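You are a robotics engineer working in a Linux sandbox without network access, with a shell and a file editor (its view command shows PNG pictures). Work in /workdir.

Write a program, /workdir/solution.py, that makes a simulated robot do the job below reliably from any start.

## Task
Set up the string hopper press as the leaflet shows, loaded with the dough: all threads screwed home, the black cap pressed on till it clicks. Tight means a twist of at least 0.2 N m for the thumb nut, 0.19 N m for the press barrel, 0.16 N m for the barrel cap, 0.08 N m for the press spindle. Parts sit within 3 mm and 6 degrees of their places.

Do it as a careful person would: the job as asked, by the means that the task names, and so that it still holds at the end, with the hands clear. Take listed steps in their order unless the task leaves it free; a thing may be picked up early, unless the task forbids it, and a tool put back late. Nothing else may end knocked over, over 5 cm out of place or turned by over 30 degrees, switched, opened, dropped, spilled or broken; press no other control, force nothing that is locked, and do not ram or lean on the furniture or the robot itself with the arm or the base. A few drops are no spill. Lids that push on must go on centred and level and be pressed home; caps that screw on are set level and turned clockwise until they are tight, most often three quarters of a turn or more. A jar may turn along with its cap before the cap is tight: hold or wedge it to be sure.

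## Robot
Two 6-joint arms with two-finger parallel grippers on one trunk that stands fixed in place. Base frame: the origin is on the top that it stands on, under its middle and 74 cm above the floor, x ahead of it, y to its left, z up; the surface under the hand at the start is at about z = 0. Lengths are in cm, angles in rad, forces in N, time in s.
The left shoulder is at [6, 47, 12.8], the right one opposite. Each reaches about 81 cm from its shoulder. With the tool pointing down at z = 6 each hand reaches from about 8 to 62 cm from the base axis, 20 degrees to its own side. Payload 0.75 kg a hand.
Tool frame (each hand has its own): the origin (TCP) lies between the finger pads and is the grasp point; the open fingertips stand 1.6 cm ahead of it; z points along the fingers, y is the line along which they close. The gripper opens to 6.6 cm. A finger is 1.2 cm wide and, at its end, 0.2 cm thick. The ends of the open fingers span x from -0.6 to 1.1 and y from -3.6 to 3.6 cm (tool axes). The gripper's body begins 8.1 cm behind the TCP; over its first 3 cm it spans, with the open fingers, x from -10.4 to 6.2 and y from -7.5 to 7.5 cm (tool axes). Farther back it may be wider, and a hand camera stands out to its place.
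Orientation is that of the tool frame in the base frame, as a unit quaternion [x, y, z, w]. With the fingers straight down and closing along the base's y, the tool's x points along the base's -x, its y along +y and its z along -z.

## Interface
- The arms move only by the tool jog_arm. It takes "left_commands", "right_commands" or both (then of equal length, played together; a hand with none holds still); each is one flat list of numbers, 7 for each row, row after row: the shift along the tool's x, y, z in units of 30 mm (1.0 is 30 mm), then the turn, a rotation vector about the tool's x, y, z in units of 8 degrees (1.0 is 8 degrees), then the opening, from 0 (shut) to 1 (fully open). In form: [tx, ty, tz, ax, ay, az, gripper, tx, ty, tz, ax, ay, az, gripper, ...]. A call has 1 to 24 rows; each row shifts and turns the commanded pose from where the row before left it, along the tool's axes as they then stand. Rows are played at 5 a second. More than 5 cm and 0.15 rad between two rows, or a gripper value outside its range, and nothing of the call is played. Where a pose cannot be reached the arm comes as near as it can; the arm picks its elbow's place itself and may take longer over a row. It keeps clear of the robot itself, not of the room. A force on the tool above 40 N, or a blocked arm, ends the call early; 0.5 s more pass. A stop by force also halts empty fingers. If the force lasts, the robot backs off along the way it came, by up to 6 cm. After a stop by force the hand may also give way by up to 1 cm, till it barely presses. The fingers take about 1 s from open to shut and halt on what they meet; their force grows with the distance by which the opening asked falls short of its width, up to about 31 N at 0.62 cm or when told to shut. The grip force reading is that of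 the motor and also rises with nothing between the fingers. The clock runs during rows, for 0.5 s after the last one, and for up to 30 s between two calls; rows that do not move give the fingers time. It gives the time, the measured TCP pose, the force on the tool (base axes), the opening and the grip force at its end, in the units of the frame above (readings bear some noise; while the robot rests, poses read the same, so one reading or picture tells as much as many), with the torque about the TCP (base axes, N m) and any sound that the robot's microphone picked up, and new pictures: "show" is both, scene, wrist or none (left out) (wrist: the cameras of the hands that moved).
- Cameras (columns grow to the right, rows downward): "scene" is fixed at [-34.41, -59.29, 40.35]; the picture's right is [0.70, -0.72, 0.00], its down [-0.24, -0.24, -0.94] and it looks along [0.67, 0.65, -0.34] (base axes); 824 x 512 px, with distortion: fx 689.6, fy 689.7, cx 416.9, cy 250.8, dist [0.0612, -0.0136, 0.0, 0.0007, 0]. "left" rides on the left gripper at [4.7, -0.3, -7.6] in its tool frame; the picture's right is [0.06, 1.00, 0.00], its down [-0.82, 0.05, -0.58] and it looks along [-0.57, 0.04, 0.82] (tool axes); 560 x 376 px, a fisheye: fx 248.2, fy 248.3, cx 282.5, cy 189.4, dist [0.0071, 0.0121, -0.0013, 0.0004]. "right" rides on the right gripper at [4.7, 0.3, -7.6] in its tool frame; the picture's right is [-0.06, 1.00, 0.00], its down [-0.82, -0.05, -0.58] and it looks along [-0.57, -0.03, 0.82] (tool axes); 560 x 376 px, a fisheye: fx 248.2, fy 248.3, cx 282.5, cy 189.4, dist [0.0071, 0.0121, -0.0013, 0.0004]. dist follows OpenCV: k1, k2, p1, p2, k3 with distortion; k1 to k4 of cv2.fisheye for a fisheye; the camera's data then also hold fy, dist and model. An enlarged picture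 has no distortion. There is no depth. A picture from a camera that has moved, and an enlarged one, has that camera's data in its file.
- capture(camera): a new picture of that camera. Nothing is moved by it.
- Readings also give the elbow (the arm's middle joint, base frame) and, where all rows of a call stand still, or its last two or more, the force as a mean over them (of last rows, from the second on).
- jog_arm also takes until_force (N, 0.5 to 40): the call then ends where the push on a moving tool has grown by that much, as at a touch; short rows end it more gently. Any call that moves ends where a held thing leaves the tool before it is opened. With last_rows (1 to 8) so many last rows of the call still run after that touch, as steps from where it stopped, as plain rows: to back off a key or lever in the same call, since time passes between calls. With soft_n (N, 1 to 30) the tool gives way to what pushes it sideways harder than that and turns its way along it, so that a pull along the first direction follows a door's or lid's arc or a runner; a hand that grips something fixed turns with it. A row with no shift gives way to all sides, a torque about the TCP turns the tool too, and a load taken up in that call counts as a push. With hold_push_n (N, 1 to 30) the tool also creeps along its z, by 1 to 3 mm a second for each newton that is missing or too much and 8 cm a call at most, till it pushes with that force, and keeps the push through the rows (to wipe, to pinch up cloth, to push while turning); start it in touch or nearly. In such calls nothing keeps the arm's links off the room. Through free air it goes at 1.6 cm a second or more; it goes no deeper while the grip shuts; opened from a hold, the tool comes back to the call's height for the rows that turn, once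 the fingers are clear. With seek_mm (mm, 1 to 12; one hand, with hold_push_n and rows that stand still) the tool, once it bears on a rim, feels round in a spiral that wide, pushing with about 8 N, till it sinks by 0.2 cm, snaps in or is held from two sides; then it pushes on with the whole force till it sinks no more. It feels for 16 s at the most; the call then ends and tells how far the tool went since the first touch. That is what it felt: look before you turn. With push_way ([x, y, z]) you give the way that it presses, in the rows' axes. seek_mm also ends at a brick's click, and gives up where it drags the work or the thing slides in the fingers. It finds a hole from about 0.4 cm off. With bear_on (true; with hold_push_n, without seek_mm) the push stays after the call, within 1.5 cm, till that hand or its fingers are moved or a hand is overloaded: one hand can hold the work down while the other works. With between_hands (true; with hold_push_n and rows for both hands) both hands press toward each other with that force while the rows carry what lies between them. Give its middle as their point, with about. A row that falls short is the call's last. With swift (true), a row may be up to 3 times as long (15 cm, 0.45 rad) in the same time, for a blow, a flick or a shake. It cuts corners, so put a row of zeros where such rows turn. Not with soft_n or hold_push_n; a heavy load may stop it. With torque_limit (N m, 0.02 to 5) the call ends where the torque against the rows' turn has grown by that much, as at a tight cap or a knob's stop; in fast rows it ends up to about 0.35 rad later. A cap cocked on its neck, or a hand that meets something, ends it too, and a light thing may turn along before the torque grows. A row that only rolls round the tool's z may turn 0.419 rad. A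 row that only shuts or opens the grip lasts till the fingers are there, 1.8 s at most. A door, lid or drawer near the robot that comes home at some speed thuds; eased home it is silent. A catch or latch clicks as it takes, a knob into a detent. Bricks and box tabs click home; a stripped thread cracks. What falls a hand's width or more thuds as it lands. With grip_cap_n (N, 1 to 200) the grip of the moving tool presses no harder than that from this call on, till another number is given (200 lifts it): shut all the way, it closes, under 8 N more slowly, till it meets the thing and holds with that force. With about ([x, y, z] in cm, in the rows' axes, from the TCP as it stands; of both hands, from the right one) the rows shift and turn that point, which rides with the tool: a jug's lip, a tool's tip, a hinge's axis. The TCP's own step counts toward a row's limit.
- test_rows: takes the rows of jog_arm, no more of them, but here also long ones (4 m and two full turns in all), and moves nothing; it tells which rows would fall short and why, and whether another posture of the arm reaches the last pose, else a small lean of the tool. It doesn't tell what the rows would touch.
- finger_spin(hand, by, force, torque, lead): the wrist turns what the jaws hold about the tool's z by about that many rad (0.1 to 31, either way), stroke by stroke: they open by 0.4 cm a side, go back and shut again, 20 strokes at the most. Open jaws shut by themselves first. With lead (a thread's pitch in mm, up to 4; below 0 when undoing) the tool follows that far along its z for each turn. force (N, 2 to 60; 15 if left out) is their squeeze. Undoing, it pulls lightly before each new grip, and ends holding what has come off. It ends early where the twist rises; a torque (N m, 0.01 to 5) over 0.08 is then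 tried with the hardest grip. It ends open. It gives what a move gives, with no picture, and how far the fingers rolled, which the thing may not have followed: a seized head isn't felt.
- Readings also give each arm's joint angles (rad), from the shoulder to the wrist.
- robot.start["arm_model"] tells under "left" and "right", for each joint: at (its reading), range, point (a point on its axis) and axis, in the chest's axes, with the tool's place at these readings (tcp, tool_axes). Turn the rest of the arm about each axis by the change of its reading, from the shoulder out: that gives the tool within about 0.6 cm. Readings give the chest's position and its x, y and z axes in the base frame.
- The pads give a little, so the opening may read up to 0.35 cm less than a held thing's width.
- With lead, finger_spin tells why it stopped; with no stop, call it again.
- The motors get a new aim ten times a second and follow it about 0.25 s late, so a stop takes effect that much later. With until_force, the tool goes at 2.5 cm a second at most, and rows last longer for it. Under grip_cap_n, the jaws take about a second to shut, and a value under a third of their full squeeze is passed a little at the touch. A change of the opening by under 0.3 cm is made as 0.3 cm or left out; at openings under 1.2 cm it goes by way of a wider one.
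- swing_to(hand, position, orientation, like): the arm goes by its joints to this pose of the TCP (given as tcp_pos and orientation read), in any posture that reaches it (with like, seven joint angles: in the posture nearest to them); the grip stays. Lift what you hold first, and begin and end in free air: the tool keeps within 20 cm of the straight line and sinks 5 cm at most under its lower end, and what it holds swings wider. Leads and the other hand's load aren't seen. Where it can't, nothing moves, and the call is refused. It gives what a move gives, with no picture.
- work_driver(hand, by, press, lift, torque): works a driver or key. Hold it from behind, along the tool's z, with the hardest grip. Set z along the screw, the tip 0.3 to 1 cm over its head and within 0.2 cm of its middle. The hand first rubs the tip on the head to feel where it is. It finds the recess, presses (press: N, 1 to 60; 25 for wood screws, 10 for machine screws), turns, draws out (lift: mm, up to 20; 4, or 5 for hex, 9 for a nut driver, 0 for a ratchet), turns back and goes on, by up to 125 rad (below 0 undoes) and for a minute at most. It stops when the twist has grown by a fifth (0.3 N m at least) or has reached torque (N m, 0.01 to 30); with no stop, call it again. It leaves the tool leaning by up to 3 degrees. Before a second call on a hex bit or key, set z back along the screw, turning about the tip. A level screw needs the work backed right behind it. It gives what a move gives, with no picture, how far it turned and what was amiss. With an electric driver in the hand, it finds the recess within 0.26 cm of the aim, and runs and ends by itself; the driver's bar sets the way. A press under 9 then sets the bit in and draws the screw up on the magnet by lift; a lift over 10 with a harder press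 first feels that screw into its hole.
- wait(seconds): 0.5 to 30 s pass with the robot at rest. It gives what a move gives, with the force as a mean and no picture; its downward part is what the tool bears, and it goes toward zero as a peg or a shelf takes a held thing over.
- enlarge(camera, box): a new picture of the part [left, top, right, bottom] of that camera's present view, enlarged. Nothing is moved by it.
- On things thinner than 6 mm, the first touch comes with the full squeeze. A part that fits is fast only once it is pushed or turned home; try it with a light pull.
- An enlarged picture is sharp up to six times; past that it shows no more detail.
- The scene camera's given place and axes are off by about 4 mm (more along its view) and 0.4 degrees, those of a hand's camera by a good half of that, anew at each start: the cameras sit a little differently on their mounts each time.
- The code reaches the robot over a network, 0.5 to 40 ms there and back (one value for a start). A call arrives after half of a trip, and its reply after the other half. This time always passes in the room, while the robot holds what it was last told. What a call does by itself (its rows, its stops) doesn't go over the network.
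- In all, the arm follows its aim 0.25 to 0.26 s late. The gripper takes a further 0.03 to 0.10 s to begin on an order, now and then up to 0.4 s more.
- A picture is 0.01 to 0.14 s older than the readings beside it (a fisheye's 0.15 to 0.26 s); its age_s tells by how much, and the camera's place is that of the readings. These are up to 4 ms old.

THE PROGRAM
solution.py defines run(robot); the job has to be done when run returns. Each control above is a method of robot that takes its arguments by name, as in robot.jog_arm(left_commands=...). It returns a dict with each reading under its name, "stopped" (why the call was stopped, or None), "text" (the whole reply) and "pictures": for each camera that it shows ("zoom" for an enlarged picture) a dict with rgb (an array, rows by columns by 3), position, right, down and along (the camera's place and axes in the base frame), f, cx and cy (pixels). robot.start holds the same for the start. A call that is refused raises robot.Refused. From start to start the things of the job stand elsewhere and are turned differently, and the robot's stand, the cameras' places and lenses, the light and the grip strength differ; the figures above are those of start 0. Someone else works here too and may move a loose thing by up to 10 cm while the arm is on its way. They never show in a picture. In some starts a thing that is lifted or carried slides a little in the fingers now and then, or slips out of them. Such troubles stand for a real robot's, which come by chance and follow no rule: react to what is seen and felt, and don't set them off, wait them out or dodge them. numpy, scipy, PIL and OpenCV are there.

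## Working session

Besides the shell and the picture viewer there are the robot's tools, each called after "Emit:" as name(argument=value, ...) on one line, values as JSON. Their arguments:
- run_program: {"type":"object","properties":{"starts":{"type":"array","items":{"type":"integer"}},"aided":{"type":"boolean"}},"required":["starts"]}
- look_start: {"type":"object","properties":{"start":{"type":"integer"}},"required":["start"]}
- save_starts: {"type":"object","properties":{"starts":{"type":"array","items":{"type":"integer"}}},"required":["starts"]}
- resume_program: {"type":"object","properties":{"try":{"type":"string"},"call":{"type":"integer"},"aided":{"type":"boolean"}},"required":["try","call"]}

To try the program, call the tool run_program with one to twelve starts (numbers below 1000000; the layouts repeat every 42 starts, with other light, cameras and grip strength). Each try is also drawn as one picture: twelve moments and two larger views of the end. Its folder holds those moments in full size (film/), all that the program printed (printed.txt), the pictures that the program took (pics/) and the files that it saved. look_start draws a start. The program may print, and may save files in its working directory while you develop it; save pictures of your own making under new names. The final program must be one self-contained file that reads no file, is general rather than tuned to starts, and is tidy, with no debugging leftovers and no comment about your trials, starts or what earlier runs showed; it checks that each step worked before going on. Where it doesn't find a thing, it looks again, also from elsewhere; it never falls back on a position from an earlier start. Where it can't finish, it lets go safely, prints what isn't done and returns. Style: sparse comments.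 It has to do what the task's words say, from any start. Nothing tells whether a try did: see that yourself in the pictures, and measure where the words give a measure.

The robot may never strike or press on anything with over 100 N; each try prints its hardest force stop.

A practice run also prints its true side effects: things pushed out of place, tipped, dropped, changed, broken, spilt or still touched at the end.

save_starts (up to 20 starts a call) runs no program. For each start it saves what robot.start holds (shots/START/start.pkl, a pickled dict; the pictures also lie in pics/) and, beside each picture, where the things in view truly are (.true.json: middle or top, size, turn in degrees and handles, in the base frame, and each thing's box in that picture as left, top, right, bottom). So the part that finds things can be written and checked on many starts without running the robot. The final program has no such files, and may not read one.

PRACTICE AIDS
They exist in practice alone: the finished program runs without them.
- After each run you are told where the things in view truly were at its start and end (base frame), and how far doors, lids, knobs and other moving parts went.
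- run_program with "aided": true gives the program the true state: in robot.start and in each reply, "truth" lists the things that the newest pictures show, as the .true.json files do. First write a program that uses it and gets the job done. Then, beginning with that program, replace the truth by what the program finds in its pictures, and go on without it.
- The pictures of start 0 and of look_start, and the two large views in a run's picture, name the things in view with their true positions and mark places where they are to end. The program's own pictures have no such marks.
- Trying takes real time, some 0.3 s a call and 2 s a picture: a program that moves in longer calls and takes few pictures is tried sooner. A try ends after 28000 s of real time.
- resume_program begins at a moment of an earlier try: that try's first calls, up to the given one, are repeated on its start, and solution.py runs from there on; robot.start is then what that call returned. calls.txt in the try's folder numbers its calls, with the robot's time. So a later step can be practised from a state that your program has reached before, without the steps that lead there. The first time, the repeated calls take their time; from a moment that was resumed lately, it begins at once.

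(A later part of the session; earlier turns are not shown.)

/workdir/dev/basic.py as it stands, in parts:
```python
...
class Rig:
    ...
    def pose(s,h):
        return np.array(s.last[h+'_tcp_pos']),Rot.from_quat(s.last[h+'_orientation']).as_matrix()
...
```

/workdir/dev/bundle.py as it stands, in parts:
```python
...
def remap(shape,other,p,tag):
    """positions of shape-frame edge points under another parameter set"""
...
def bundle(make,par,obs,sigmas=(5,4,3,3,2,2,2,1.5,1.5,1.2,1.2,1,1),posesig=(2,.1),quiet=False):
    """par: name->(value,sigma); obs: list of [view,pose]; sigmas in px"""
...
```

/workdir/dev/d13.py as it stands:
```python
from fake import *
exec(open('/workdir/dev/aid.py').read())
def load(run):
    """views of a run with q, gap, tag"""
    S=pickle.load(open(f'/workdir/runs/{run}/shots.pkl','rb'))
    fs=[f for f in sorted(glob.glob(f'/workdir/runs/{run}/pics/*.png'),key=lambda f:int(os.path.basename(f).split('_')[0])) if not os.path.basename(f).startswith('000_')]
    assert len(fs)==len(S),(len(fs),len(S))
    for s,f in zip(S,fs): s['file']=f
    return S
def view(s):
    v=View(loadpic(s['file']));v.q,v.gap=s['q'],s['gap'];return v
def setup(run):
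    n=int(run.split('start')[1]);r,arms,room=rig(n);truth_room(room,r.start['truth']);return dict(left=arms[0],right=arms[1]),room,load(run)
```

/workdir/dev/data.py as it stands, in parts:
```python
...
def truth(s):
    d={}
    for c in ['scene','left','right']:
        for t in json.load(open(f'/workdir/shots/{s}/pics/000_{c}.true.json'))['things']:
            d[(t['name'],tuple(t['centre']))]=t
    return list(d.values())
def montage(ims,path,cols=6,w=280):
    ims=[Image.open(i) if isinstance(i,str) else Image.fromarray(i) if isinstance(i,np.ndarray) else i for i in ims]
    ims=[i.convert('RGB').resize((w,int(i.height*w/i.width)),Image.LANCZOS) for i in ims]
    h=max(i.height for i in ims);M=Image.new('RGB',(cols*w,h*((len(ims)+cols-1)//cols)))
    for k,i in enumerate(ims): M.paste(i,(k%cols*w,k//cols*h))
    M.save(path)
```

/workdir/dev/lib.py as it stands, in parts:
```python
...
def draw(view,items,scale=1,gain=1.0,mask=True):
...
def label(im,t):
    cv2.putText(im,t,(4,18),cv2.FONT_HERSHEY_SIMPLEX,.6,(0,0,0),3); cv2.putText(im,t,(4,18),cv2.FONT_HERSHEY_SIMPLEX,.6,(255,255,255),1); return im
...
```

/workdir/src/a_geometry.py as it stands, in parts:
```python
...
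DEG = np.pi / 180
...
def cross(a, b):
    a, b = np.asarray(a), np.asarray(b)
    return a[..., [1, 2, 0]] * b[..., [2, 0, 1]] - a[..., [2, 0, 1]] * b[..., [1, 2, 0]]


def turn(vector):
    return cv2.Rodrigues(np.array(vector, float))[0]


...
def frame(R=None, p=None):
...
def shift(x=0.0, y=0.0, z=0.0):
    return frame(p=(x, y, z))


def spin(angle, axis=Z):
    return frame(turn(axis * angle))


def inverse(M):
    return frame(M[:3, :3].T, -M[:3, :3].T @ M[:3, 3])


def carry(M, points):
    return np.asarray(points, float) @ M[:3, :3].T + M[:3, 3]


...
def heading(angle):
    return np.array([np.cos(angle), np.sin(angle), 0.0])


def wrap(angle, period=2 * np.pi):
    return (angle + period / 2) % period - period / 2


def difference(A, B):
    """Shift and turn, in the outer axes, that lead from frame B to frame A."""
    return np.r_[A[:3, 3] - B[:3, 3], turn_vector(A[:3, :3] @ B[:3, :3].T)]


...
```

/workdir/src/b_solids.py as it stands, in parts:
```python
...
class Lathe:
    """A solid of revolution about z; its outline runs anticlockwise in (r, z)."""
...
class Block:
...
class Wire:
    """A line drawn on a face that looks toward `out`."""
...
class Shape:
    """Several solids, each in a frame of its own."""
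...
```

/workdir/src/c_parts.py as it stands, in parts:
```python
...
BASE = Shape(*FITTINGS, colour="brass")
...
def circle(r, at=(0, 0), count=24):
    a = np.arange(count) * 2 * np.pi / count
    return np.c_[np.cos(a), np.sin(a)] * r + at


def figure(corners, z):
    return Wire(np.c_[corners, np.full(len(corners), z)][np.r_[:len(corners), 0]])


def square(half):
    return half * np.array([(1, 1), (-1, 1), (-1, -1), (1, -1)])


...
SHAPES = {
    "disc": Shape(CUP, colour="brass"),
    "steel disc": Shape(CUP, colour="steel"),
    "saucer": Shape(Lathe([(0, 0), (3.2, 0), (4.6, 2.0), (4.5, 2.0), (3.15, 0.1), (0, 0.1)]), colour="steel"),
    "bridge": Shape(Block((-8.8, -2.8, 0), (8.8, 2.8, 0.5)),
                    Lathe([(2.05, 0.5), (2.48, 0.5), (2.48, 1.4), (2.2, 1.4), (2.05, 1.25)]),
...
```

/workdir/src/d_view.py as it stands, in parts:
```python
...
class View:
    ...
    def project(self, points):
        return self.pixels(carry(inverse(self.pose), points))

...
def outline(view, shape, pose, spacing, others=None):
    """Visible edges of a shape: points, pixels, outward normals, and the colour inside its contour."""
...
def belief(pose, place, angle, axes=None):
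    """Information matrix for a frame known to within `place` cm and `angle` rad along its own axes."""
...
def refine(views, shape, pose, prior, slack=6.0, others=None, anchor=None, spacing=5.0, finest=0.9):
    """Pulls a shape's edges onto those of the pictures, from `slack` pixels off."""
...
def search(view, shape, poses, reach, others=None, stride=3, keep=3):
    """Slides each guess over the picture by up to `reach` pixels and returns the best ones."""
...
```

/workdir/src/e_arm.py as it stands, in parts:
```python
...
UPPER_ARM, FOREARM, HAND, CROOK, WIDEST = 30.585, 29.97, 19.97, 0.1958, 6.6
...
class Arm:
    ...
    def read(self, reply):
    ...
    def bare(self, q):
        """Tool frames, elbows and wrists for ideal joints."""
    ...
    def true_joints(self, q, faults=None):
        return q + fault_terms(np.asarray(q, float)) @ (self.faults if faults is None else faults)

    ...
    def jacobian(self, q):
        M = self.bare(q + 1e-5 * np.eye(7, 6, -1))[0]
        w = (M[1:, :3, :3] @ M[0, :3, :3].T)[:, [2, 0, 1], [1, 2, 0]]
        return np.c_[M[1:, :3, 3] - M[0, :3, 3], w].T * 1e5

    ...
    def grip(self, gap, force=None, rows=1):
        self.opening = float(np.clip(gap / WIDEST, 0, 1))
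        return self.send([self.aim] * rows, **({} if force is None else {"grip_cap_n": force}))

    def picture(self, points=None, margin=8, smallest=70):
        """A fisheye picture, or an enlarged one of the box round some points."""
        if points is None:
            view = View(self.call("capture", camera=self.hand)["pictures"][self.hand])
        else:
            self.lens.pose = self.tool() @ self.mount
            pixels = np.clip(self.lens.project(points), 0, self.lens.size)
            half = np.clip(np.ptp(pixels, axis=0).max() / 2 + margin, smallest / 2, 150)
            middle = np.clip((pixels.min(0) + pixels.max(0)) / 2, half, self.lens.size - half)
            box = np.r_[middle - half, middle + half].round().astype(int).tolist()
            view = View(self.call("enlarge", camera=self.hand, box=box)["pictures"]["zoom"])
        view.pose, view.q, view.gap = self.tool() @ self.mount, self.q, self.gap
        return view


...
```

View /tmp/a.png

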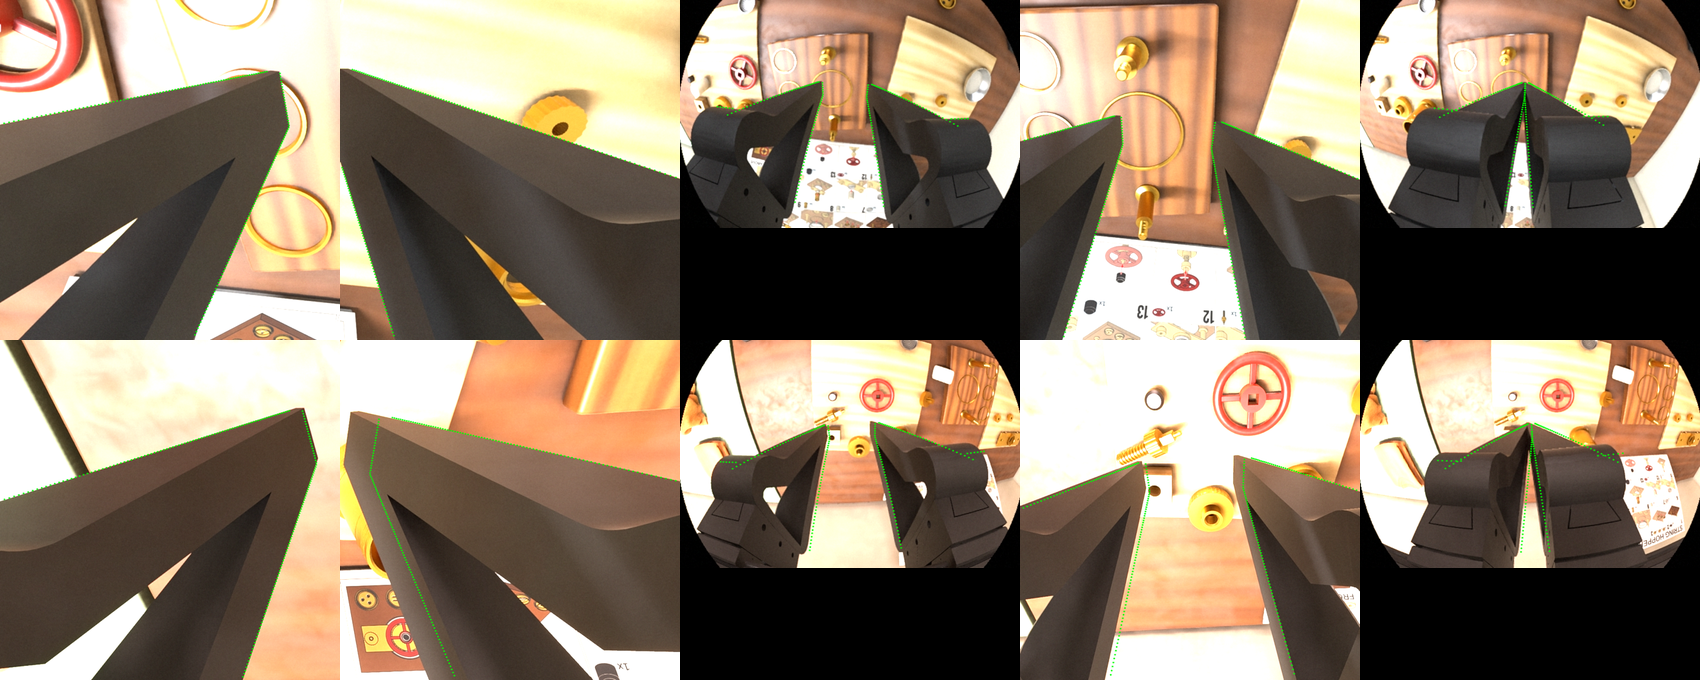

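```bash
cd /workdir && python - <<'E'
p='src/e_arm.py';s=open(p).read()
a=s.index('        view.pose, view.q, view.gap = self.tool()')
s=s[:a]+'''        return self.masked(view, self.q, self.gap)

    def masked(self, view, q, gap):
        """Gives a view its true pose and marks what the fingers and the rim of the lens hide."""
        view.pose, view.q, view.gap, view.arm = self.tool(q) @ self.mount, q, gap, self
        hidden = np.zeros_like(view.free)
        for side in (-1, 1):
            for corners in FINGER_COVER:
                line = np.concatenate(np.linspace(corners, np.roll(corners, -1, 0), 8, axis=1))
                pixels = view.pixels(carry(inverse(self.mount), (line + (0, gap / 2, 0)) * (1, side, 1)))
                cv2.fillPoly(hidden, [np.clip(pixels, -2e4, 2e4).round().astype(np.int32)], 1)
        if view.fisheye is not None:
            rows, columns = np.indices(hidden.shape)
            hidden[np.hypot(columns - view.centre[0], rows - view.centre[1]) > 1.09 * view.f[0]] = 1
        view.free = 1 - cv2.dilate(hidden, np.ones((5, 5), np.uint8))
        return view

    def sight_fingers(self):
        """Finds the camera's true place on the hand from the outlines of the open fingers."""
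        self.grip(WIDEST, rows=2)
        lines, views = finger_lines(self.gap), [self.picture()]
        for side in (-1, 1):
            corners = np.array([(1, 0, 1.6), (2, 1.0, -2.5), (-0.6, -0.7, -1)]) + (0, self.gap / 2, 0)
            views.append(self.picture(carry(self.tool(), corners * (1, side, 1)), 14))
        for view in views:
            view.pose, view.free = self.mount, np.ones_like(view.free)
        wide = views[0]
        points, _, normals, _, _ = outline(wide, lines, np.eye(4), 5.0)
        shifts = np.mgrid[-0.9:0.91:0.06, -0.9:0.91:0.06, -1.4:1.41:0.2].reshape(3, -1).T
        pixels = wide.pixels(carry(inverse(self.mount), points) + shifts[:, None])
        light = cv2.GaussianBlur(np.log(wide.rgb[..., 0] + np.float32(14)), (0, 0), 1.0)
        inside, outside = (cv2.remap(light, (pixels + k * normals).astype(np.float32), None, cv2.INTER_LINEAR)
                           for k in (-2, 2))
        guess = frame(p=self.mount[:3, :3] @ shifts[np.clip(outside - inside, -0.2, 0.5).mean(1).argmax()])
        fit = refine(views[1:], lines, guess, belief(guess, 0.5, 0.003), 7.0, spacing=8.0)
        if fit.score > 0.5:
            self.mount = inverse(fit.pose) @ self.mount
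        return fit.score > 0.5


FINGER_COVER = [np.array(corners) for corners in (
    [(1.0, 0, 1.5), (1.0, 0.2, 1.5), (2.2, 2.7, -4.2), (2.9, 3.3, -5.2), (0, 5.5, -9.5), (-3.2, 2, -9),
     (-2.7, 0.62, -5.4), (0, 0, 1.5)],
    [(1.0, 0, 1.5), (2.9, 0.5, -4.6), (3.5, 0.7, -5.4), (3.5, 3.0, -5.4), (2, 4.5, -9), (1, 0.5, -9), (-2.7, 0.62, -5.4)])]


def finger_lines(gap):
    edges = (([(1.0, 0.188, 1.5), (2.153, 2.638, -4.2)], (1, 1, 0.3)), ([(0, 0, 1.5), (-2.378, 0.664, -5)], -Y),
             ([(1.0, 0, 1.5), (0, 0, 1.5)], Z - Y))
    return Shape(*[Wire(np.add(ends, (0, gap / 2, 0)) * (1, side, 1), np.multiply(out, (1, side, 1)))
                   for ends, out in edges for side in (-1, 1)], colour="black")


FAULTS = np.array([0.02, 0.02, 0.02, 0.05, 0.03, 0.05, 0.015, 0.012, 0.015, 0.008])


def fault_terms(q):
    """How each fault of the arm shows in each joint: six offsets, then the sag of four joints."""
    upper, fore = q[..., 1] + CROOK, q[..., 1] + q[..., 2]
    sf, cf, s3, c3, s4, c4 = (f(a) for a in (fore, q[..., 3], q[..., 4]) for f in (np.sin, np.cos))
    hand = cf * c3 * s4 + sf * c4
    terms = np.zeros(q.shape[:-1] + (6, 10))
    terms[..., :6] = np.eye(6)
    terms[..., 1, 6], terms[..., 2, 7] = np.sin(upper) + 0.7 * sf + 0.2 * hand - 1, sf + 0.3 * hand - 1
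    terms[..., 3, 8], terms[..., 4, 9] = -sf * s3 * s4, sf * c3 * c4 + cf * s4
    return terms


class Sightings:
    """Views of the base, from which the faults of both arms are worked out."""

    def __init__(self, arms):
        self.arms, self.seen, self.places = arms, [], []

    def add(self, view, fit, anew=False):
        if anew or not self.places:
            self.places.append(np.r_[fit.pose[:2, 3], np.arctan2(fit.pose[1, 0], fit.pose[0, 0])])
        spread = np.linalg.inv(fit.information + 1e-3 * np.eye(6)) + np.diag([0.06 ** 2] * 3 + [0.003 ** 2] * 3)
        self.seen.append((self.arms.index(view.arm), len(self.places) - 1, view.q, inverse(view.pose) @ fit.pose,
                          np.linalg.cholesky(np.linalg.inv(spread)).T))

    def solve(self):
        """Returns where the base stands."""
        size = len(FAULTS)
        x = np.concatenate([arm.faults for arm in self.arms] + self.places)
        prior = np.r_[1 / FAULTS, 1 / FAULTS, np.full(len(x) - 2 * size, 1e-3)] ** 2
        for _ in range(4):
            H, g = np.diag(prior), -prior * x * (np.arange(len(x)) < 2 * size)
            for k, epoch, q, relative, weight in self.seen:
                arm, own, place = self.arms[k], slice(k * size, (k + 1) * size), 2 * size + 3 * epoch
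                joints = arm.true_joints(q, x[own])
                tool = arm.bare(joints)[0]
                seen = tool @ arm.mount @ relative
                miss = weight @ difference(shift(*x[place:place + 2]) @ spin(x[place + 2]), seen)
                slope, J = np.zeros((6, len(x))), arm.jacobian(joints)
                J[:3] += cross(J[3:].T, seen[:3, 3] - tool[:3, 3]).T
                slope[:, own], slope[[0, 1, 5], place + np.arange(3)] = J @ fault_terms(q), -1
                slope, trust = weight @ slope, 1 / (1 + miss @ miss / 30)
                H, g = H + trust * slope.T @ slope, g + trust * slope.T @ miss
            x = x + np.linalg.solve(H, g)
        for k, arm in enumerate(self.arms):
            arm.faults = x[k * size:(k + 1) * size]
        self.places = list(x[2 * size:].reshape(-1, 3))
        return shift(*x[-3:-1]) @ spin(x[-1])
'''
open(p,'w').write(s)
E
cd dev && cat >> d13.py <<'E'
def calibrated(run,nviews=None,quiet=True):
    """arms with mount and faults fitted (base pose from truth)"""
    A,room,S=setup(run);arms=list(A.values());cache=f'/tmp/cal_{run}.pkl'
    if os.path.exists(cache) and nviews is None:
        for h,(m,f) in pickle.load(open(cache,'rb')).items(): A[h].mount,A[h].faults=m,f
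        return A,room,S
    for h,a in A.items():
        fs=iter([s for s in S if s['tag']=='finger' and s['hand']==h][:3]);m0=a.mount
        a.picture=lambda *x,**k:view(next(fs));a.grip=lambda *x,**k:None
        ok=a.sight_fingers();del a.picture,a.grip
        if not quiet: print(run,h,ok,difference(inverse(m0)@a.mount,np.eye(4))*[1,1,1,1e3,1e3,1e3])
    si=Sightings(arms);cnt=dict(left=0,right=0)
    for r in pickle.load(open('/tmp/pnp13.pkl','rb'))[run]:
        cnt[r['hand']]+=1
        if nviews and cnt[r['hand']]>nviews: continue
        a=A[r['hand']];v=a.masked(view(S[r['i']]),r['q'],6.6);P=v.pose@r['rel']
        si.add(v,refine([v],BASE,P,belief(P,3,.15),2))
    B=si.solve();B=si.solve()
    if not quiet: print('  base error',difference(B,room.base)*[1,1,1,57,57,57],*[(a.faults*1e3).round() for a in arms])
    if nviews is None: pickle.dump({h:(a.mount,a.faults) for h,a in A.items()},open(cache,'wb'))
    return A,room,S
RUNS=['013_start%d'%n for n in (2,3,7,8,17)]
E
python - <<'E'
from d13 import *
for run in RUNS: calibrated(run,quiet=False)
E
```

```text
013_start2 left True [-0.051 -0.216 -0.317  1.565  2.063  0.698]
013_start2 right True [-0.097  0.07  -0.327 -1.029 -2.001  2.489]
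  base error [-0.432  0.512  0.     0.     0.     0.745] [  8.   3.  -1.  15.  24. -54.  -3.  -4.  -4.   4.] [ 25.  -5.  -2. -22. -41. -24.  13.  -6.  -4.  -1.]
013_start3 left True [ 0.479 -0.025 -0.031  3.211  3.917  1.654]
013_start3 right True [ 0.225  0.023 -0.357  0.703 -3.666 -1.832]
  base error [ 0.486 -0.255  0.     0.     0.    -0.183] [ 10.   3.  -1.  -1.   2. -83.   6.  -3. -22.  -4.] [-29.   6. -18.  71.  20.  -9.  -6.  -1.  -1.  -3.]
013_start7 left True [-0.028 -0.096  0.208 -1.635  2.306 -0.91 ]
013_start7 right True [ 0.197  0.052 -0.42   1.817  0.454  0.512]
  base error [ 0.445  0.608  0.     0.     0.    -0.318] [ -8.  15. -10.  50.  -3.  22. -14.  -2.  -6.  -8.] [-15.   8.  -8.  27.   0. -20.  -5. -15.  -1. -10.]
013_start8 left True [-0.052 -0.032 -0.545 -1.145  3.696 -2.403]
013_start8 right True [-0.03   0.054  0.311  1.17  -6.877  1.579]
  base error [-0.385 -0.052  0.     0.     0.     0.447] [ 11.   4.  -8. -22.  12.  33.   0.  -2. -14.   1.] [  7.  -3.   9. -19. -17.  34.  -4. -12.  -3. -17.]
013_start17 left True [-0.042  0.156 -0.317  2.174  4.964  0.641]
013_start17 right True [ 0.046  0.131  0.251 -1.435 -3.455  0.466]
  base error [ 0.516 -0.268  0.     0.     0.    -0.162] [ -5.   2.   0.  29.  -8.  32.  -3.  -8.  -6. -11.] [-37. -12.  17. 109. -33.  14.   6.  -4.  -6.  -4.]
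```

```bash
cd /workdir/dev && cat > parts13.py <<'E'
from d13 import *
def guesses(t):
    tr=t.truth;c=np.array(tr['centre'],float);m=t.shape.middle
    if tr['tilt']<4: return [t.pose]
    out=[]
    for a in np.arange(24)*np.pi/12:
        R=turn(heading(a)*tr['tilt']*DEG)
        x=R@X;R=R@turn(Z*0);out.append(frame(R,c-R@m))
    return out
def collect(kind):
    obs=[]
    for run in RUNS:
        A,room,S=calibrated(run)
        for s in S:
            t=room.things.get(s['tag'])
            if t is None or t.kind!=kind or not s['zoom']: continue
            v=A[s['hand']].masked(view(s),s['q'],s['gap']);best=None
            for f in search(v,t.shape,guesses(t),70,stride=5,keep=3):
                up=t.truth['tilt']<4
                g=refine([v],t.shape,f.pose,belief(f.pose,(1,1,.4),(.012,.012,.1) if up else .1,np.eye(3)),8,anchor=frame(t.pose[:3,:3],f.pose[:3,3]) if up else None)
                if best is None or g.score>best.score: best=g
            if best: obs.append(dict(run=run,s=s,pose=best.pose,score=best.score,up=up,name=t.name,truth=t.truth))
    return obs
def vw(o):
    A,_,_=CAL.setdefault(o['run'],None) or CAL.__setitem__(o['run'],calibrated(o['run'])) or CAL[o['run']]
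    return A[o['s']['hand']].masked(view(o['s']),o['s']['q'],o['s']['gap'])
CAL={}
def crop(v,im,shape,pose,pad=1.15):
    px=v.project(carry(pose,shape.corners));c=px.mean(0);h=int(min(279,max(np.ptp(px,axis=0))/2*pad*.85));c=np.clip(c,h,559-h).astype(int)
    return im[c[1]-h:c[1]+h,c[0]-h:c[0]+h]
if __name__=='__main__':
    O={}
    for kind in SHAPES:
        O[kind]=collect(kind);print(kind,' '.join('%.2f'%o['score'] for o in O[kind]),flush=True)
    pickle.dump(O,open('/tmp/parts13.pkl','wb'))
E
time python parts13.py && cat > showp.py <<'E'
from parts13 import *
O=pickle.load(open('/tmp/parts13.pkl','rb'));ims=[]
for spec in sys.argv[2:]:
    kind,idx=spec.split(':')
    for i in map(int,idx.split(',')):
        o=O[kind][i];v=vw(o);sh=SHAPES[kind]
        ims.append(label(crop(v,draw(v,[(sh,o['pose'])] if 'n' not in sys.argv[1] else [],mask=False),sh,o['pose']).copy(),'%d'%i))
montage(ims,'/tmp/a.png',cols=int(sys.argv[1].strip('n')),w=1600//int(sys.argv[1].strip('n')))
E
python showp.py 5n disc:0,3,6,1,2,4,5,7,8,10 "steel disc:0,1,2" saucer:1,2
```

```text
disc 0.69 0.57 0.52 0.69 0.52 0.53 0.65 0.63 0.62 0.80 0.60 0.61 0.78 0.77 0.59 0.75 0.51 0.58 0.73 0.58 0.59 0.76 0.70 0.69 0.51 0.56 0.77 0.62 0.76 0.63 0.62 0.86 0.45 0.59 0.70 0.67 0.62 0.71 0.59 0.65 0.83 0.59 0.58
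steel disc 0.72 0.54 0.59 0.78 0.56 0.56 0.80 0.59 0.56 0.24 0.67 0.48 0.77 0.59 0.55
saucer 0.50 0.45 0.49 0.60 0.55 0.54 0.55 0.54 0.53 0.56 0.51 0.54 0.57 0.53 0.57
bridge 0.64 0.63 0.56 0.65 0.65 0.63 0.58 0.55 0.55 0.60 0.67 0.68 0.72 0.67 0.61
nut 0.41 0.44 0.39 0.36 0.41 0.46 0.40 0.36 0.39 0.32 0.43 0.43 0.41 0.38 0.48 0.40 0.32 0.39 0.27 0.45 0.51 0.71 0.39 0.45 0.43 0.46 0.47 0.45 0.46 0.53
dough 0.88 0.87 0.87 0.82 0.72 0.59 0.93 0.91 0.89 0.86 0.87 0.62 0.94 0.89 0.81
barrel 0.51 0.43 0.37 0.69 0.58 0.47 0.66 0.57 0.57 0.59 0.50 0.51 0.59 0.59 0.48
piston 0.82 0.63 0.60 0.69 0.70 0.69 0.59 0.56 0.64 0.59 0.70 0.61 0.85 0.68 0.68
cap 0.73 0.71 0.71 0.69 0.65 0.64 0.78 0.66 0.61 0.71 0.72 0.69 0.77 0.66 0.53
spindle 0.45 0.47 0.54 0.44 0.36 0.47 0.45 0.43 0.39 0.46 0.36 0.38 0.46 0.42 0.36
wheel 0.67 0.49 0.51 0.65 0.55 0.54 0.02 0.01 0.04 0.63 0.51 0.46 0.65 0.52 0.50
black cap 0.78 0.84 0.79 0.79 0.75 0.78 0.77 0.82 0.82 0.79 0.81 0.87 0.76 0.74 0.75
real	0m18.960s
user	0m18.516s
sys	0m0.266s
```

View /tmp/a.png

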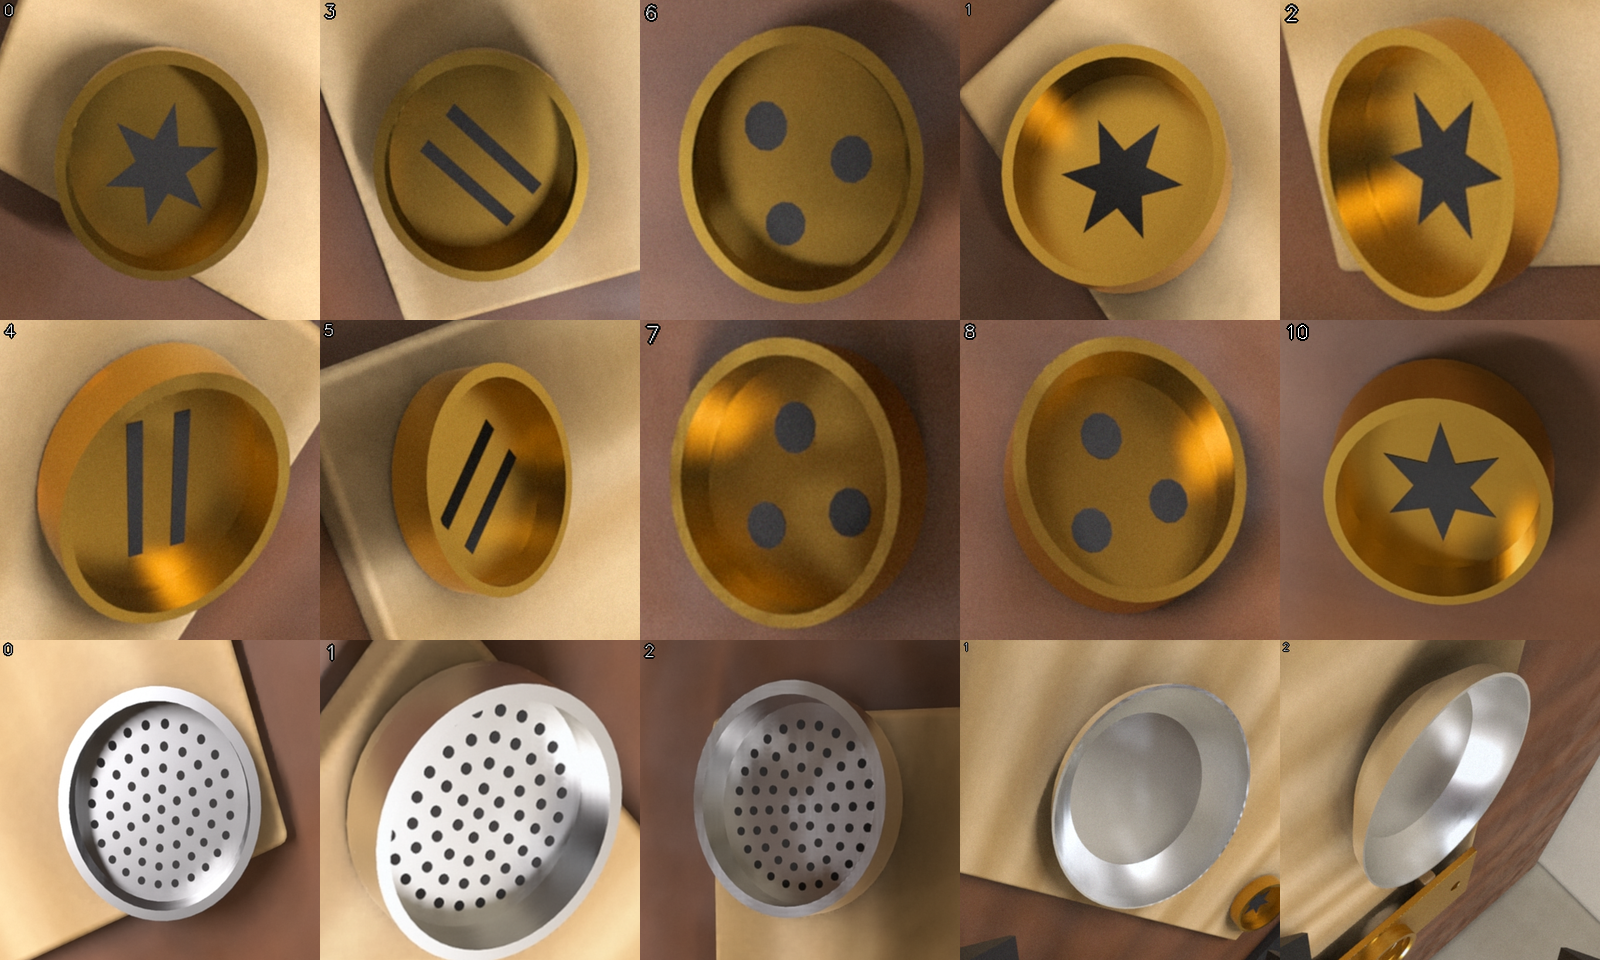

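```bash
cd /workdir/dev && python showp.py 5n nut:1,2,21,22,23 bridge:1,2 barrel:0,2,4,5,12 piston:2 cap:2,5 spindle:0,1,2 wheel:0,2 && cp /tmp/a.png /tmp/b.png && python showp.py 5 nut:1,22 bridge:2 barrel:2,5 cap:2 spindle:0,2 "black cap:2,5" wheel:2 dough:2 piston:2 saucer:2 barrel:1
```

```text
(no output)
```

View /tmp/b.png

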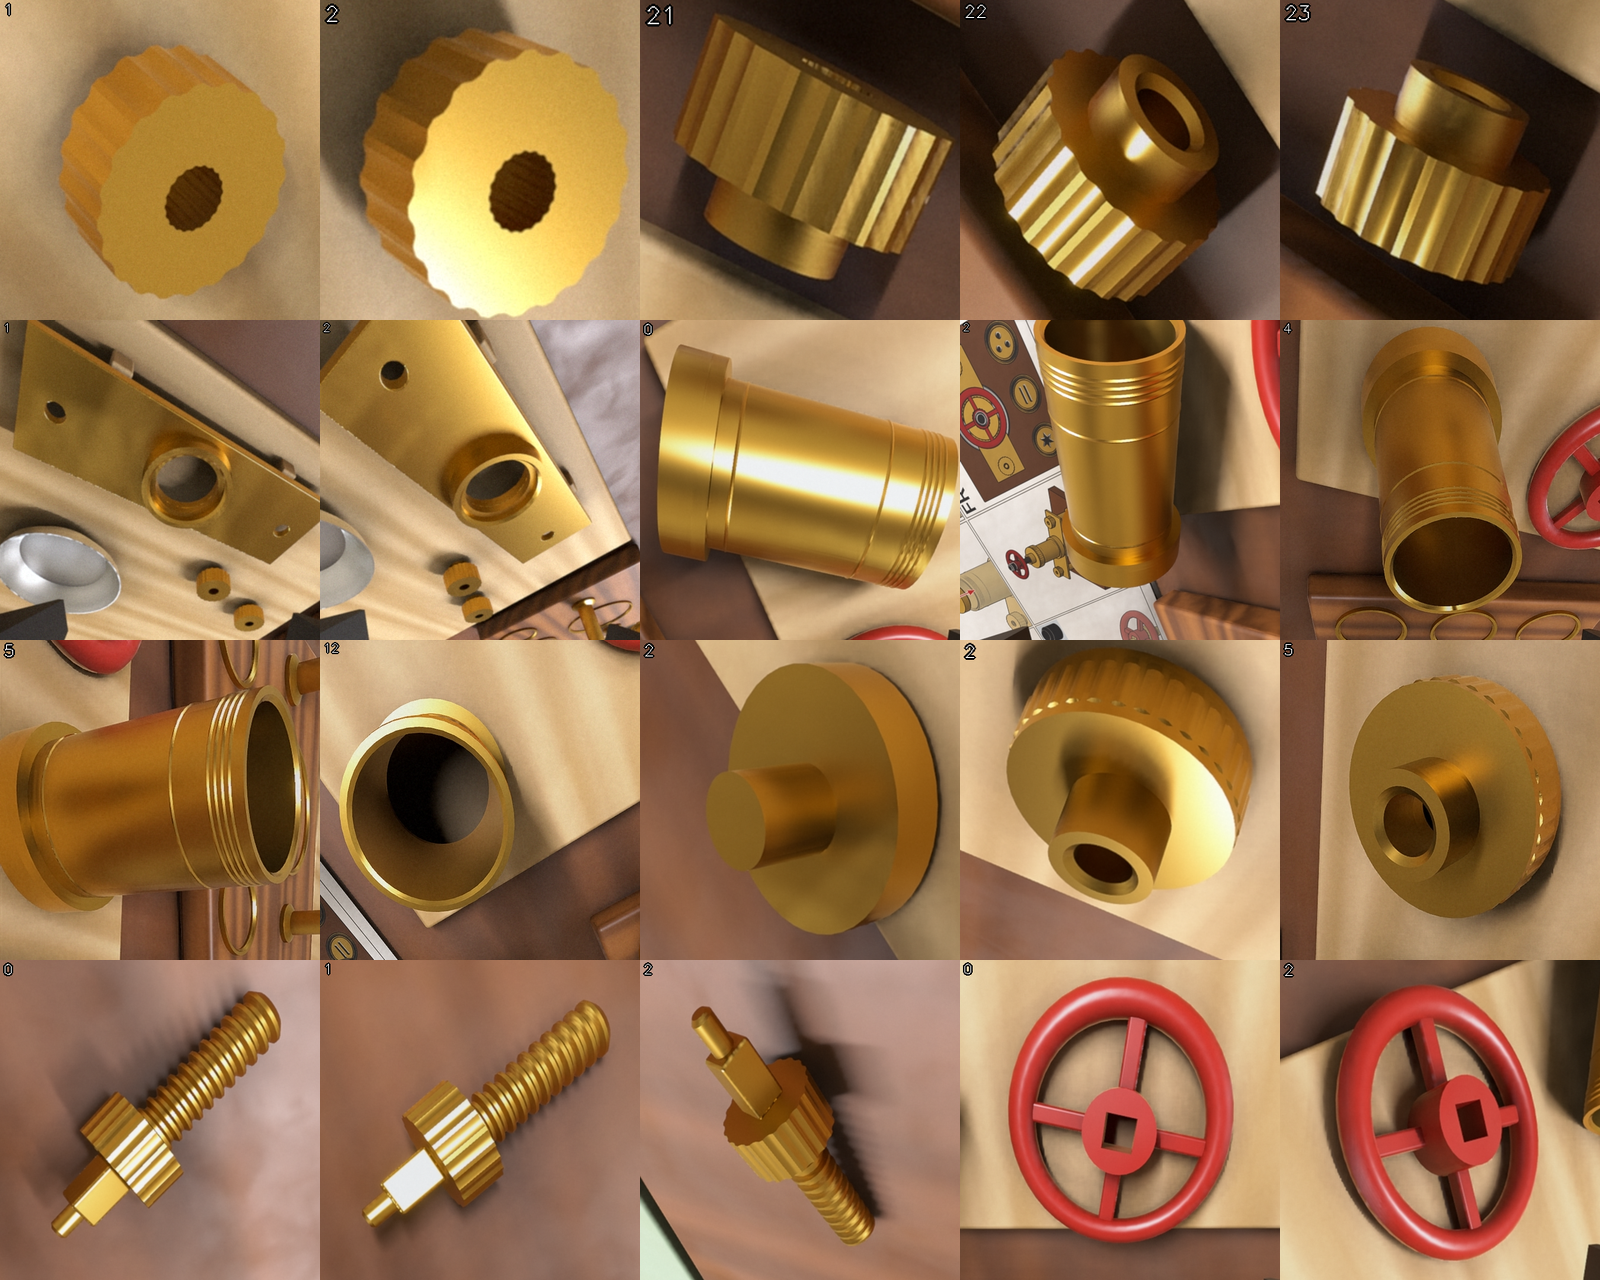

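View /tmp/a.png

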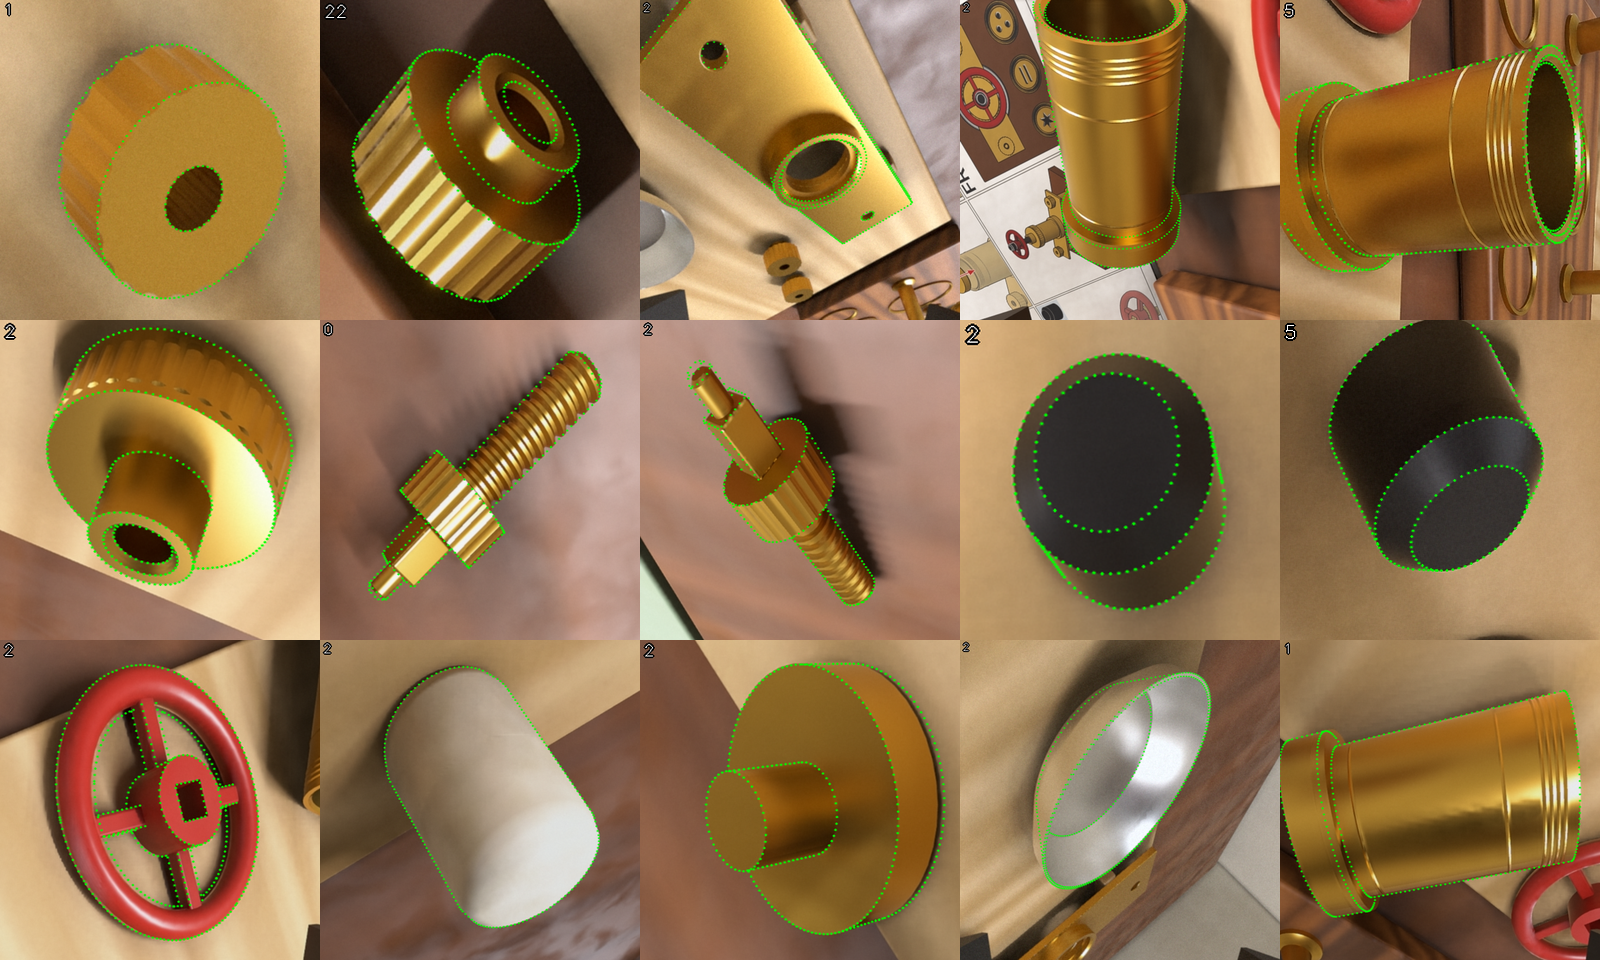

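```bash
cd /workdir/dev && cat > dims.py <<'E'
from parts13 import *
from bundle import *
O=pickle.load(open('/tmp/parts13.pkl','rb'))
def star(a,b): t=np.arange(12)*np.pi/6;r=np.where(np.arange(12)%2,b,a);return np.c_[r*np.cos(t),r*np.sin(t)]
def cup(ri,h,zf): return Lathe([(0,0),(2,0),(2,h),(ri,h),(ri,zf),(0,zf)])
M={
 'star disc':('disc',lambda ri,h,zf,a,b,zp:Shape(cup(ri,h,zf),figure(star(a,b),zp),colour='brass'),dict(ri=1.8,h=1.1,zf=.2,a=1.15,b=.5,zp=.22)),
 'ribbon disc':('disc',lambda ri,h,zf,a,b,c,zp:Shape(cup(ri,h,zf),*[figure(np.array([(a,b),(-a,b),(-a,c),(a,c)])*s,zp) for s in(1,-1)],colour='brass'),dict(ri=1.8,h=1.1,zf=.2,a=1.15,b=.28,c=.58,zp=.22)),
 'noodle disc':('disc',lambda ri,h,zf,a,b,zp:Shape(cup(ri,h,zf),*[figure(circle(b,at),zp) for at in circle(a,count=3)],colour='brass'),dict(ri=1.8,h=1.1,zf=.2,a=.9,b=.35,zp=.22)),
 'steel disc':('steel disc',lambda ri,h,zf:Shape(cup(ri,h,zf)),dict(ri=1.8,h=1.1,zf=.2)),
 'saucer':('saucer',lambda rb,h,ri,rf,zf,rm,zm:Shape(Lathe([(0,0),(rb,0),(rm,zm),(4.6,h),(ri,h),(rf,zf),(0,zf)])),dict(rb=3.35,h=2.0,ri=4.47,rf=3.15,zf=.15,rm=4.1,zm=1.0)),
 'bridge':('bridge',lambda W,t,ro,h,ri,zl,rh,hr,hx:Shape(Block((-8.8,-W,0),(8.8,W,t)),Lathe([(rh,t),(ro,t),(ro,h),(ri,h),(ri,zl),(rh,zl)]),*[figure(circle(hr,(x,0)),t) for x in(-hx,hx)],colour='brass'),dict(W=2.8,t=.4,ro=2.42,h=1.4,ri=2.07,zl=.7,rh=1.75,hr=.45,hx=7.2)),
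 'nut':('nut',lambda rh,rn,zn,h,rc:Shape(Lathe([(rc,0),(rn,0),(rn,zn),(1.37,zn),(1.37,h),(rh,h),(rh,.1)]),colour='brass'),dict(rh=.42,rn=.8,zn=.6,h=1.8,rc=.52)),
 'dough':('dough',lambda a,b,c,d,h:Shape(Lathe([(0,0),(a,0),(b,c),(1.7,d),(1.7,h-d),(b,h-c),(a,h),(0,h)],faint=range(8)),colour='white'),dict(a=1.35,b=1.6,c=.12,d=.45,h=4.8)),
 'barrel':('barrel',lambda zf,r,zs,h,ro,ri,rs,rc:Shape(Lathe([(rs,0),(2.85,0),(2.85,zf),(r,zs),(r,h-.1),(ro,h),(rc,h),(ri,h-.15),(ri,1),(rs,1)]),colour='brass'),dict(zf=1.2,r=2.4,zs=1.45,h=8.5,ro=2.33,ri=2.06,rs=2.5,rc=2.15)),
 'piston':('piston',lambda z0,zh,rs,h,rb:Shape(Lathe([(0,0),(rb,0),(2,z0),(2,zh),(rs,zh),(rs,h),(0,h)],faint=(1,2)),colour='brass'),dict(z0=.15,zh=1.2,rs=.7,h=2.8,rb=1.85)),
 'cap':('cap',lambda zk,rt,zt,rb,h,rc,rh,zc:Shape(Lathe([(2.45,0),(2.83,0),(2.83,zk),(rt,zt),(rb,zt),(rb,h),(rc,h),(rh,zc),(rh,1.1),(2.45,1.1)],faint=(2,)),colour='brass'),dict(zk=1.5,rt=2.7,zt=1.65,rb=1.3,h=3.3,rc=.92,rh=.73,zc=3.1)),
 'wheel':('wheel',lambda t,zt,rh,h,w,s0,s1,q:Shape(Lathe(circle(t,(4.1-t,zt),16)),Lathe([(0,0),(rh,0),(rh,h),(0,h)]),Block((-3.1,-w,s0),(3.1,w,s1)),Block((-w,-3.1,s0),(w,3.1,s1)),figure(square(q),h),colour='red'),dict(t=.5,zt=.5,rh=1.3,h=1.6,w=.3,s0=.25,s1=.75,q=.535)),
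 'black cap':('black cap',lambda zs,rt,h:Shape(Lathe([(.36,0),(1,0),(1,zs),(rt,h),(0,h),(0,1.1),(.36,1.1)]),colour='black'),dict(zs=1.3,rt=.7,h=1.6)),
 'spindle':('spindle',lambda r0,rt,zk,zk2,q,zq,rp,h:Shape(Lathe([(0,0),(r0,0),(rt,.2),(rt,zk),(1.38,zk),(1.38,zk2),(0,zk2)]),Block((-q,-q,zk2),(q,q,zq)),Lathe([(0,zq),(rp,zq),(rp,h-.15),(rp-.13,h),(0,h)]),colour='brass'),dict(r0=.48,rt=.66,zk=4.3,zk2=5.7,q=.5,zq=7.3,rp=.33,h=8.3)),
}
ims=[]
for name in (sys.argv[1:] or M):
    kind,make,p0=M[name];obs=[];sh=make(**p0)
    for o in O[kind]:
        if o['score']<.3 or (kind=='disc' and o['name']!=name): continue
        v=vw(o);P=o['pose']
        if kind in('disc','spindle'):
            best=max((refine([v],sh,P@spin(a),belief(P,.3,(.02,.02,.2)),4) for a in np.arange(0,np.pi/2 if kind=='spindle' else 2*np.pi,.26)[:14]),key=lambda f:f.score);P=best.pose
            if kind=='disc' and o['up']: print(round(wrap(np.arctan2(P[1,0],P[0,0])/DEG-o['truth']['yaw'],{'s':60,'r':180,'n':120}[name[0]])),end=' ')
        obs.append([v,P,(1,(.012,.012,.1) if o['up'] else .1)])
    print(name,end=' ');par,sh=bundle(make,{k:(x,.12) for k,x in p0.items()},obs,sigmas=(6,5,4,3,3,2,2,1.5,1.5,1.5))
    for o in (obs[2],obs[4]): ims.append(crop(o[0],draw(o[0],[(sh,o[1])],mask=False),sh,o[1]))
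montage(ims,'/tmp/a.png',cols=7,w=240)
E
time python dims.py
```

```text
0 0 5 0 -1 -7 0 0 -1 0 0 0 0 -6 star disc score 0.814 ri=1.792(1) h=0.998(5) zf=0.203(7) a=1.168(8) b=0.504(3) zp=0.218(6)
1 1 -3 -1 -1 9 -1 0 0 1 0 1 0 0 ribbon disc score 0.836 ri=1.793(1) h=1.003(5) zf=0.208(7) a=1.105(3) b=0.265(1) c=0.536(1) zp=0.223(5)
0 0 1 -1 3 4 0 -1 0 0 3 -7 -1 -4 -6 noodle disc score 0.829 ri=1.790(1) h=0.996(5) zf=0.204(7) a=0.880(2) b=0.359(1) zp=0.216(5)
steel disc score 0.825 ri=1.790(1) h=1.001(5) zf=0.206(6)
saucer score 0.763 rb=3.312(43) h=1.988(34) ri=4.493(1) rf=3.254(2) zf=0.068(35) rm=4.367(8) zm=1.128(36)
bridge score 0.688 W=2.790(3) t=0.460(13) ro=2.157(3) h=1.440(15) ri=2.154(3) zl=0.757(17) rh=2.133(5) hr=0.468(5) hx=7.208(8)
nut score 0.523 rh=0.416(1) rn=0.789(3) zn=0.591(3) h=1.761(4) rc=0.552(6)
dough score 0.892 a=1.350(24) b=1.618(5) c=0.148(11) d=0.510(21) h=4.791(19)
barrel score 0.780 zf=1.413(7) r=2.399(2) zs=1.405(8) h=8.552(13) ro=2.394(3) ri=2.091(3) rs=2.592(39) rc=2.206(3)
piston score 0.841 z0=0.188(48) zh=1.186(48) rs=0.691(1) h=2.778(48) rb=1.828(57)
cap score 0.802 zk=1.513(59) rt=2.816(2) zt=1.642(7) rb=1.284(1) h=3.232(9) rc=0.924(2) rh=0.726(2) zc=3.028(10)
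wheel score 0.773 t=0.475(1) zt=0.516(14) rh=1.306(2) h=1.548(15) w=0.288(2) s0=0.257(17) s1=0.664(15) q=0.543(3)
black cap score 0.839 zs=1.312(6) rt=0.701(1) h=1.624(6)
spindle score 0.609 r0=0.473(10) rt=0.675(2) zk=4.364(10) zk2=5.766(13) q=0.469(2) zq=7.319(16) rp=0.291(4) h=8.265(18)
real	0m30.446s
user	0m29.570s
sys	0m0.312s
```

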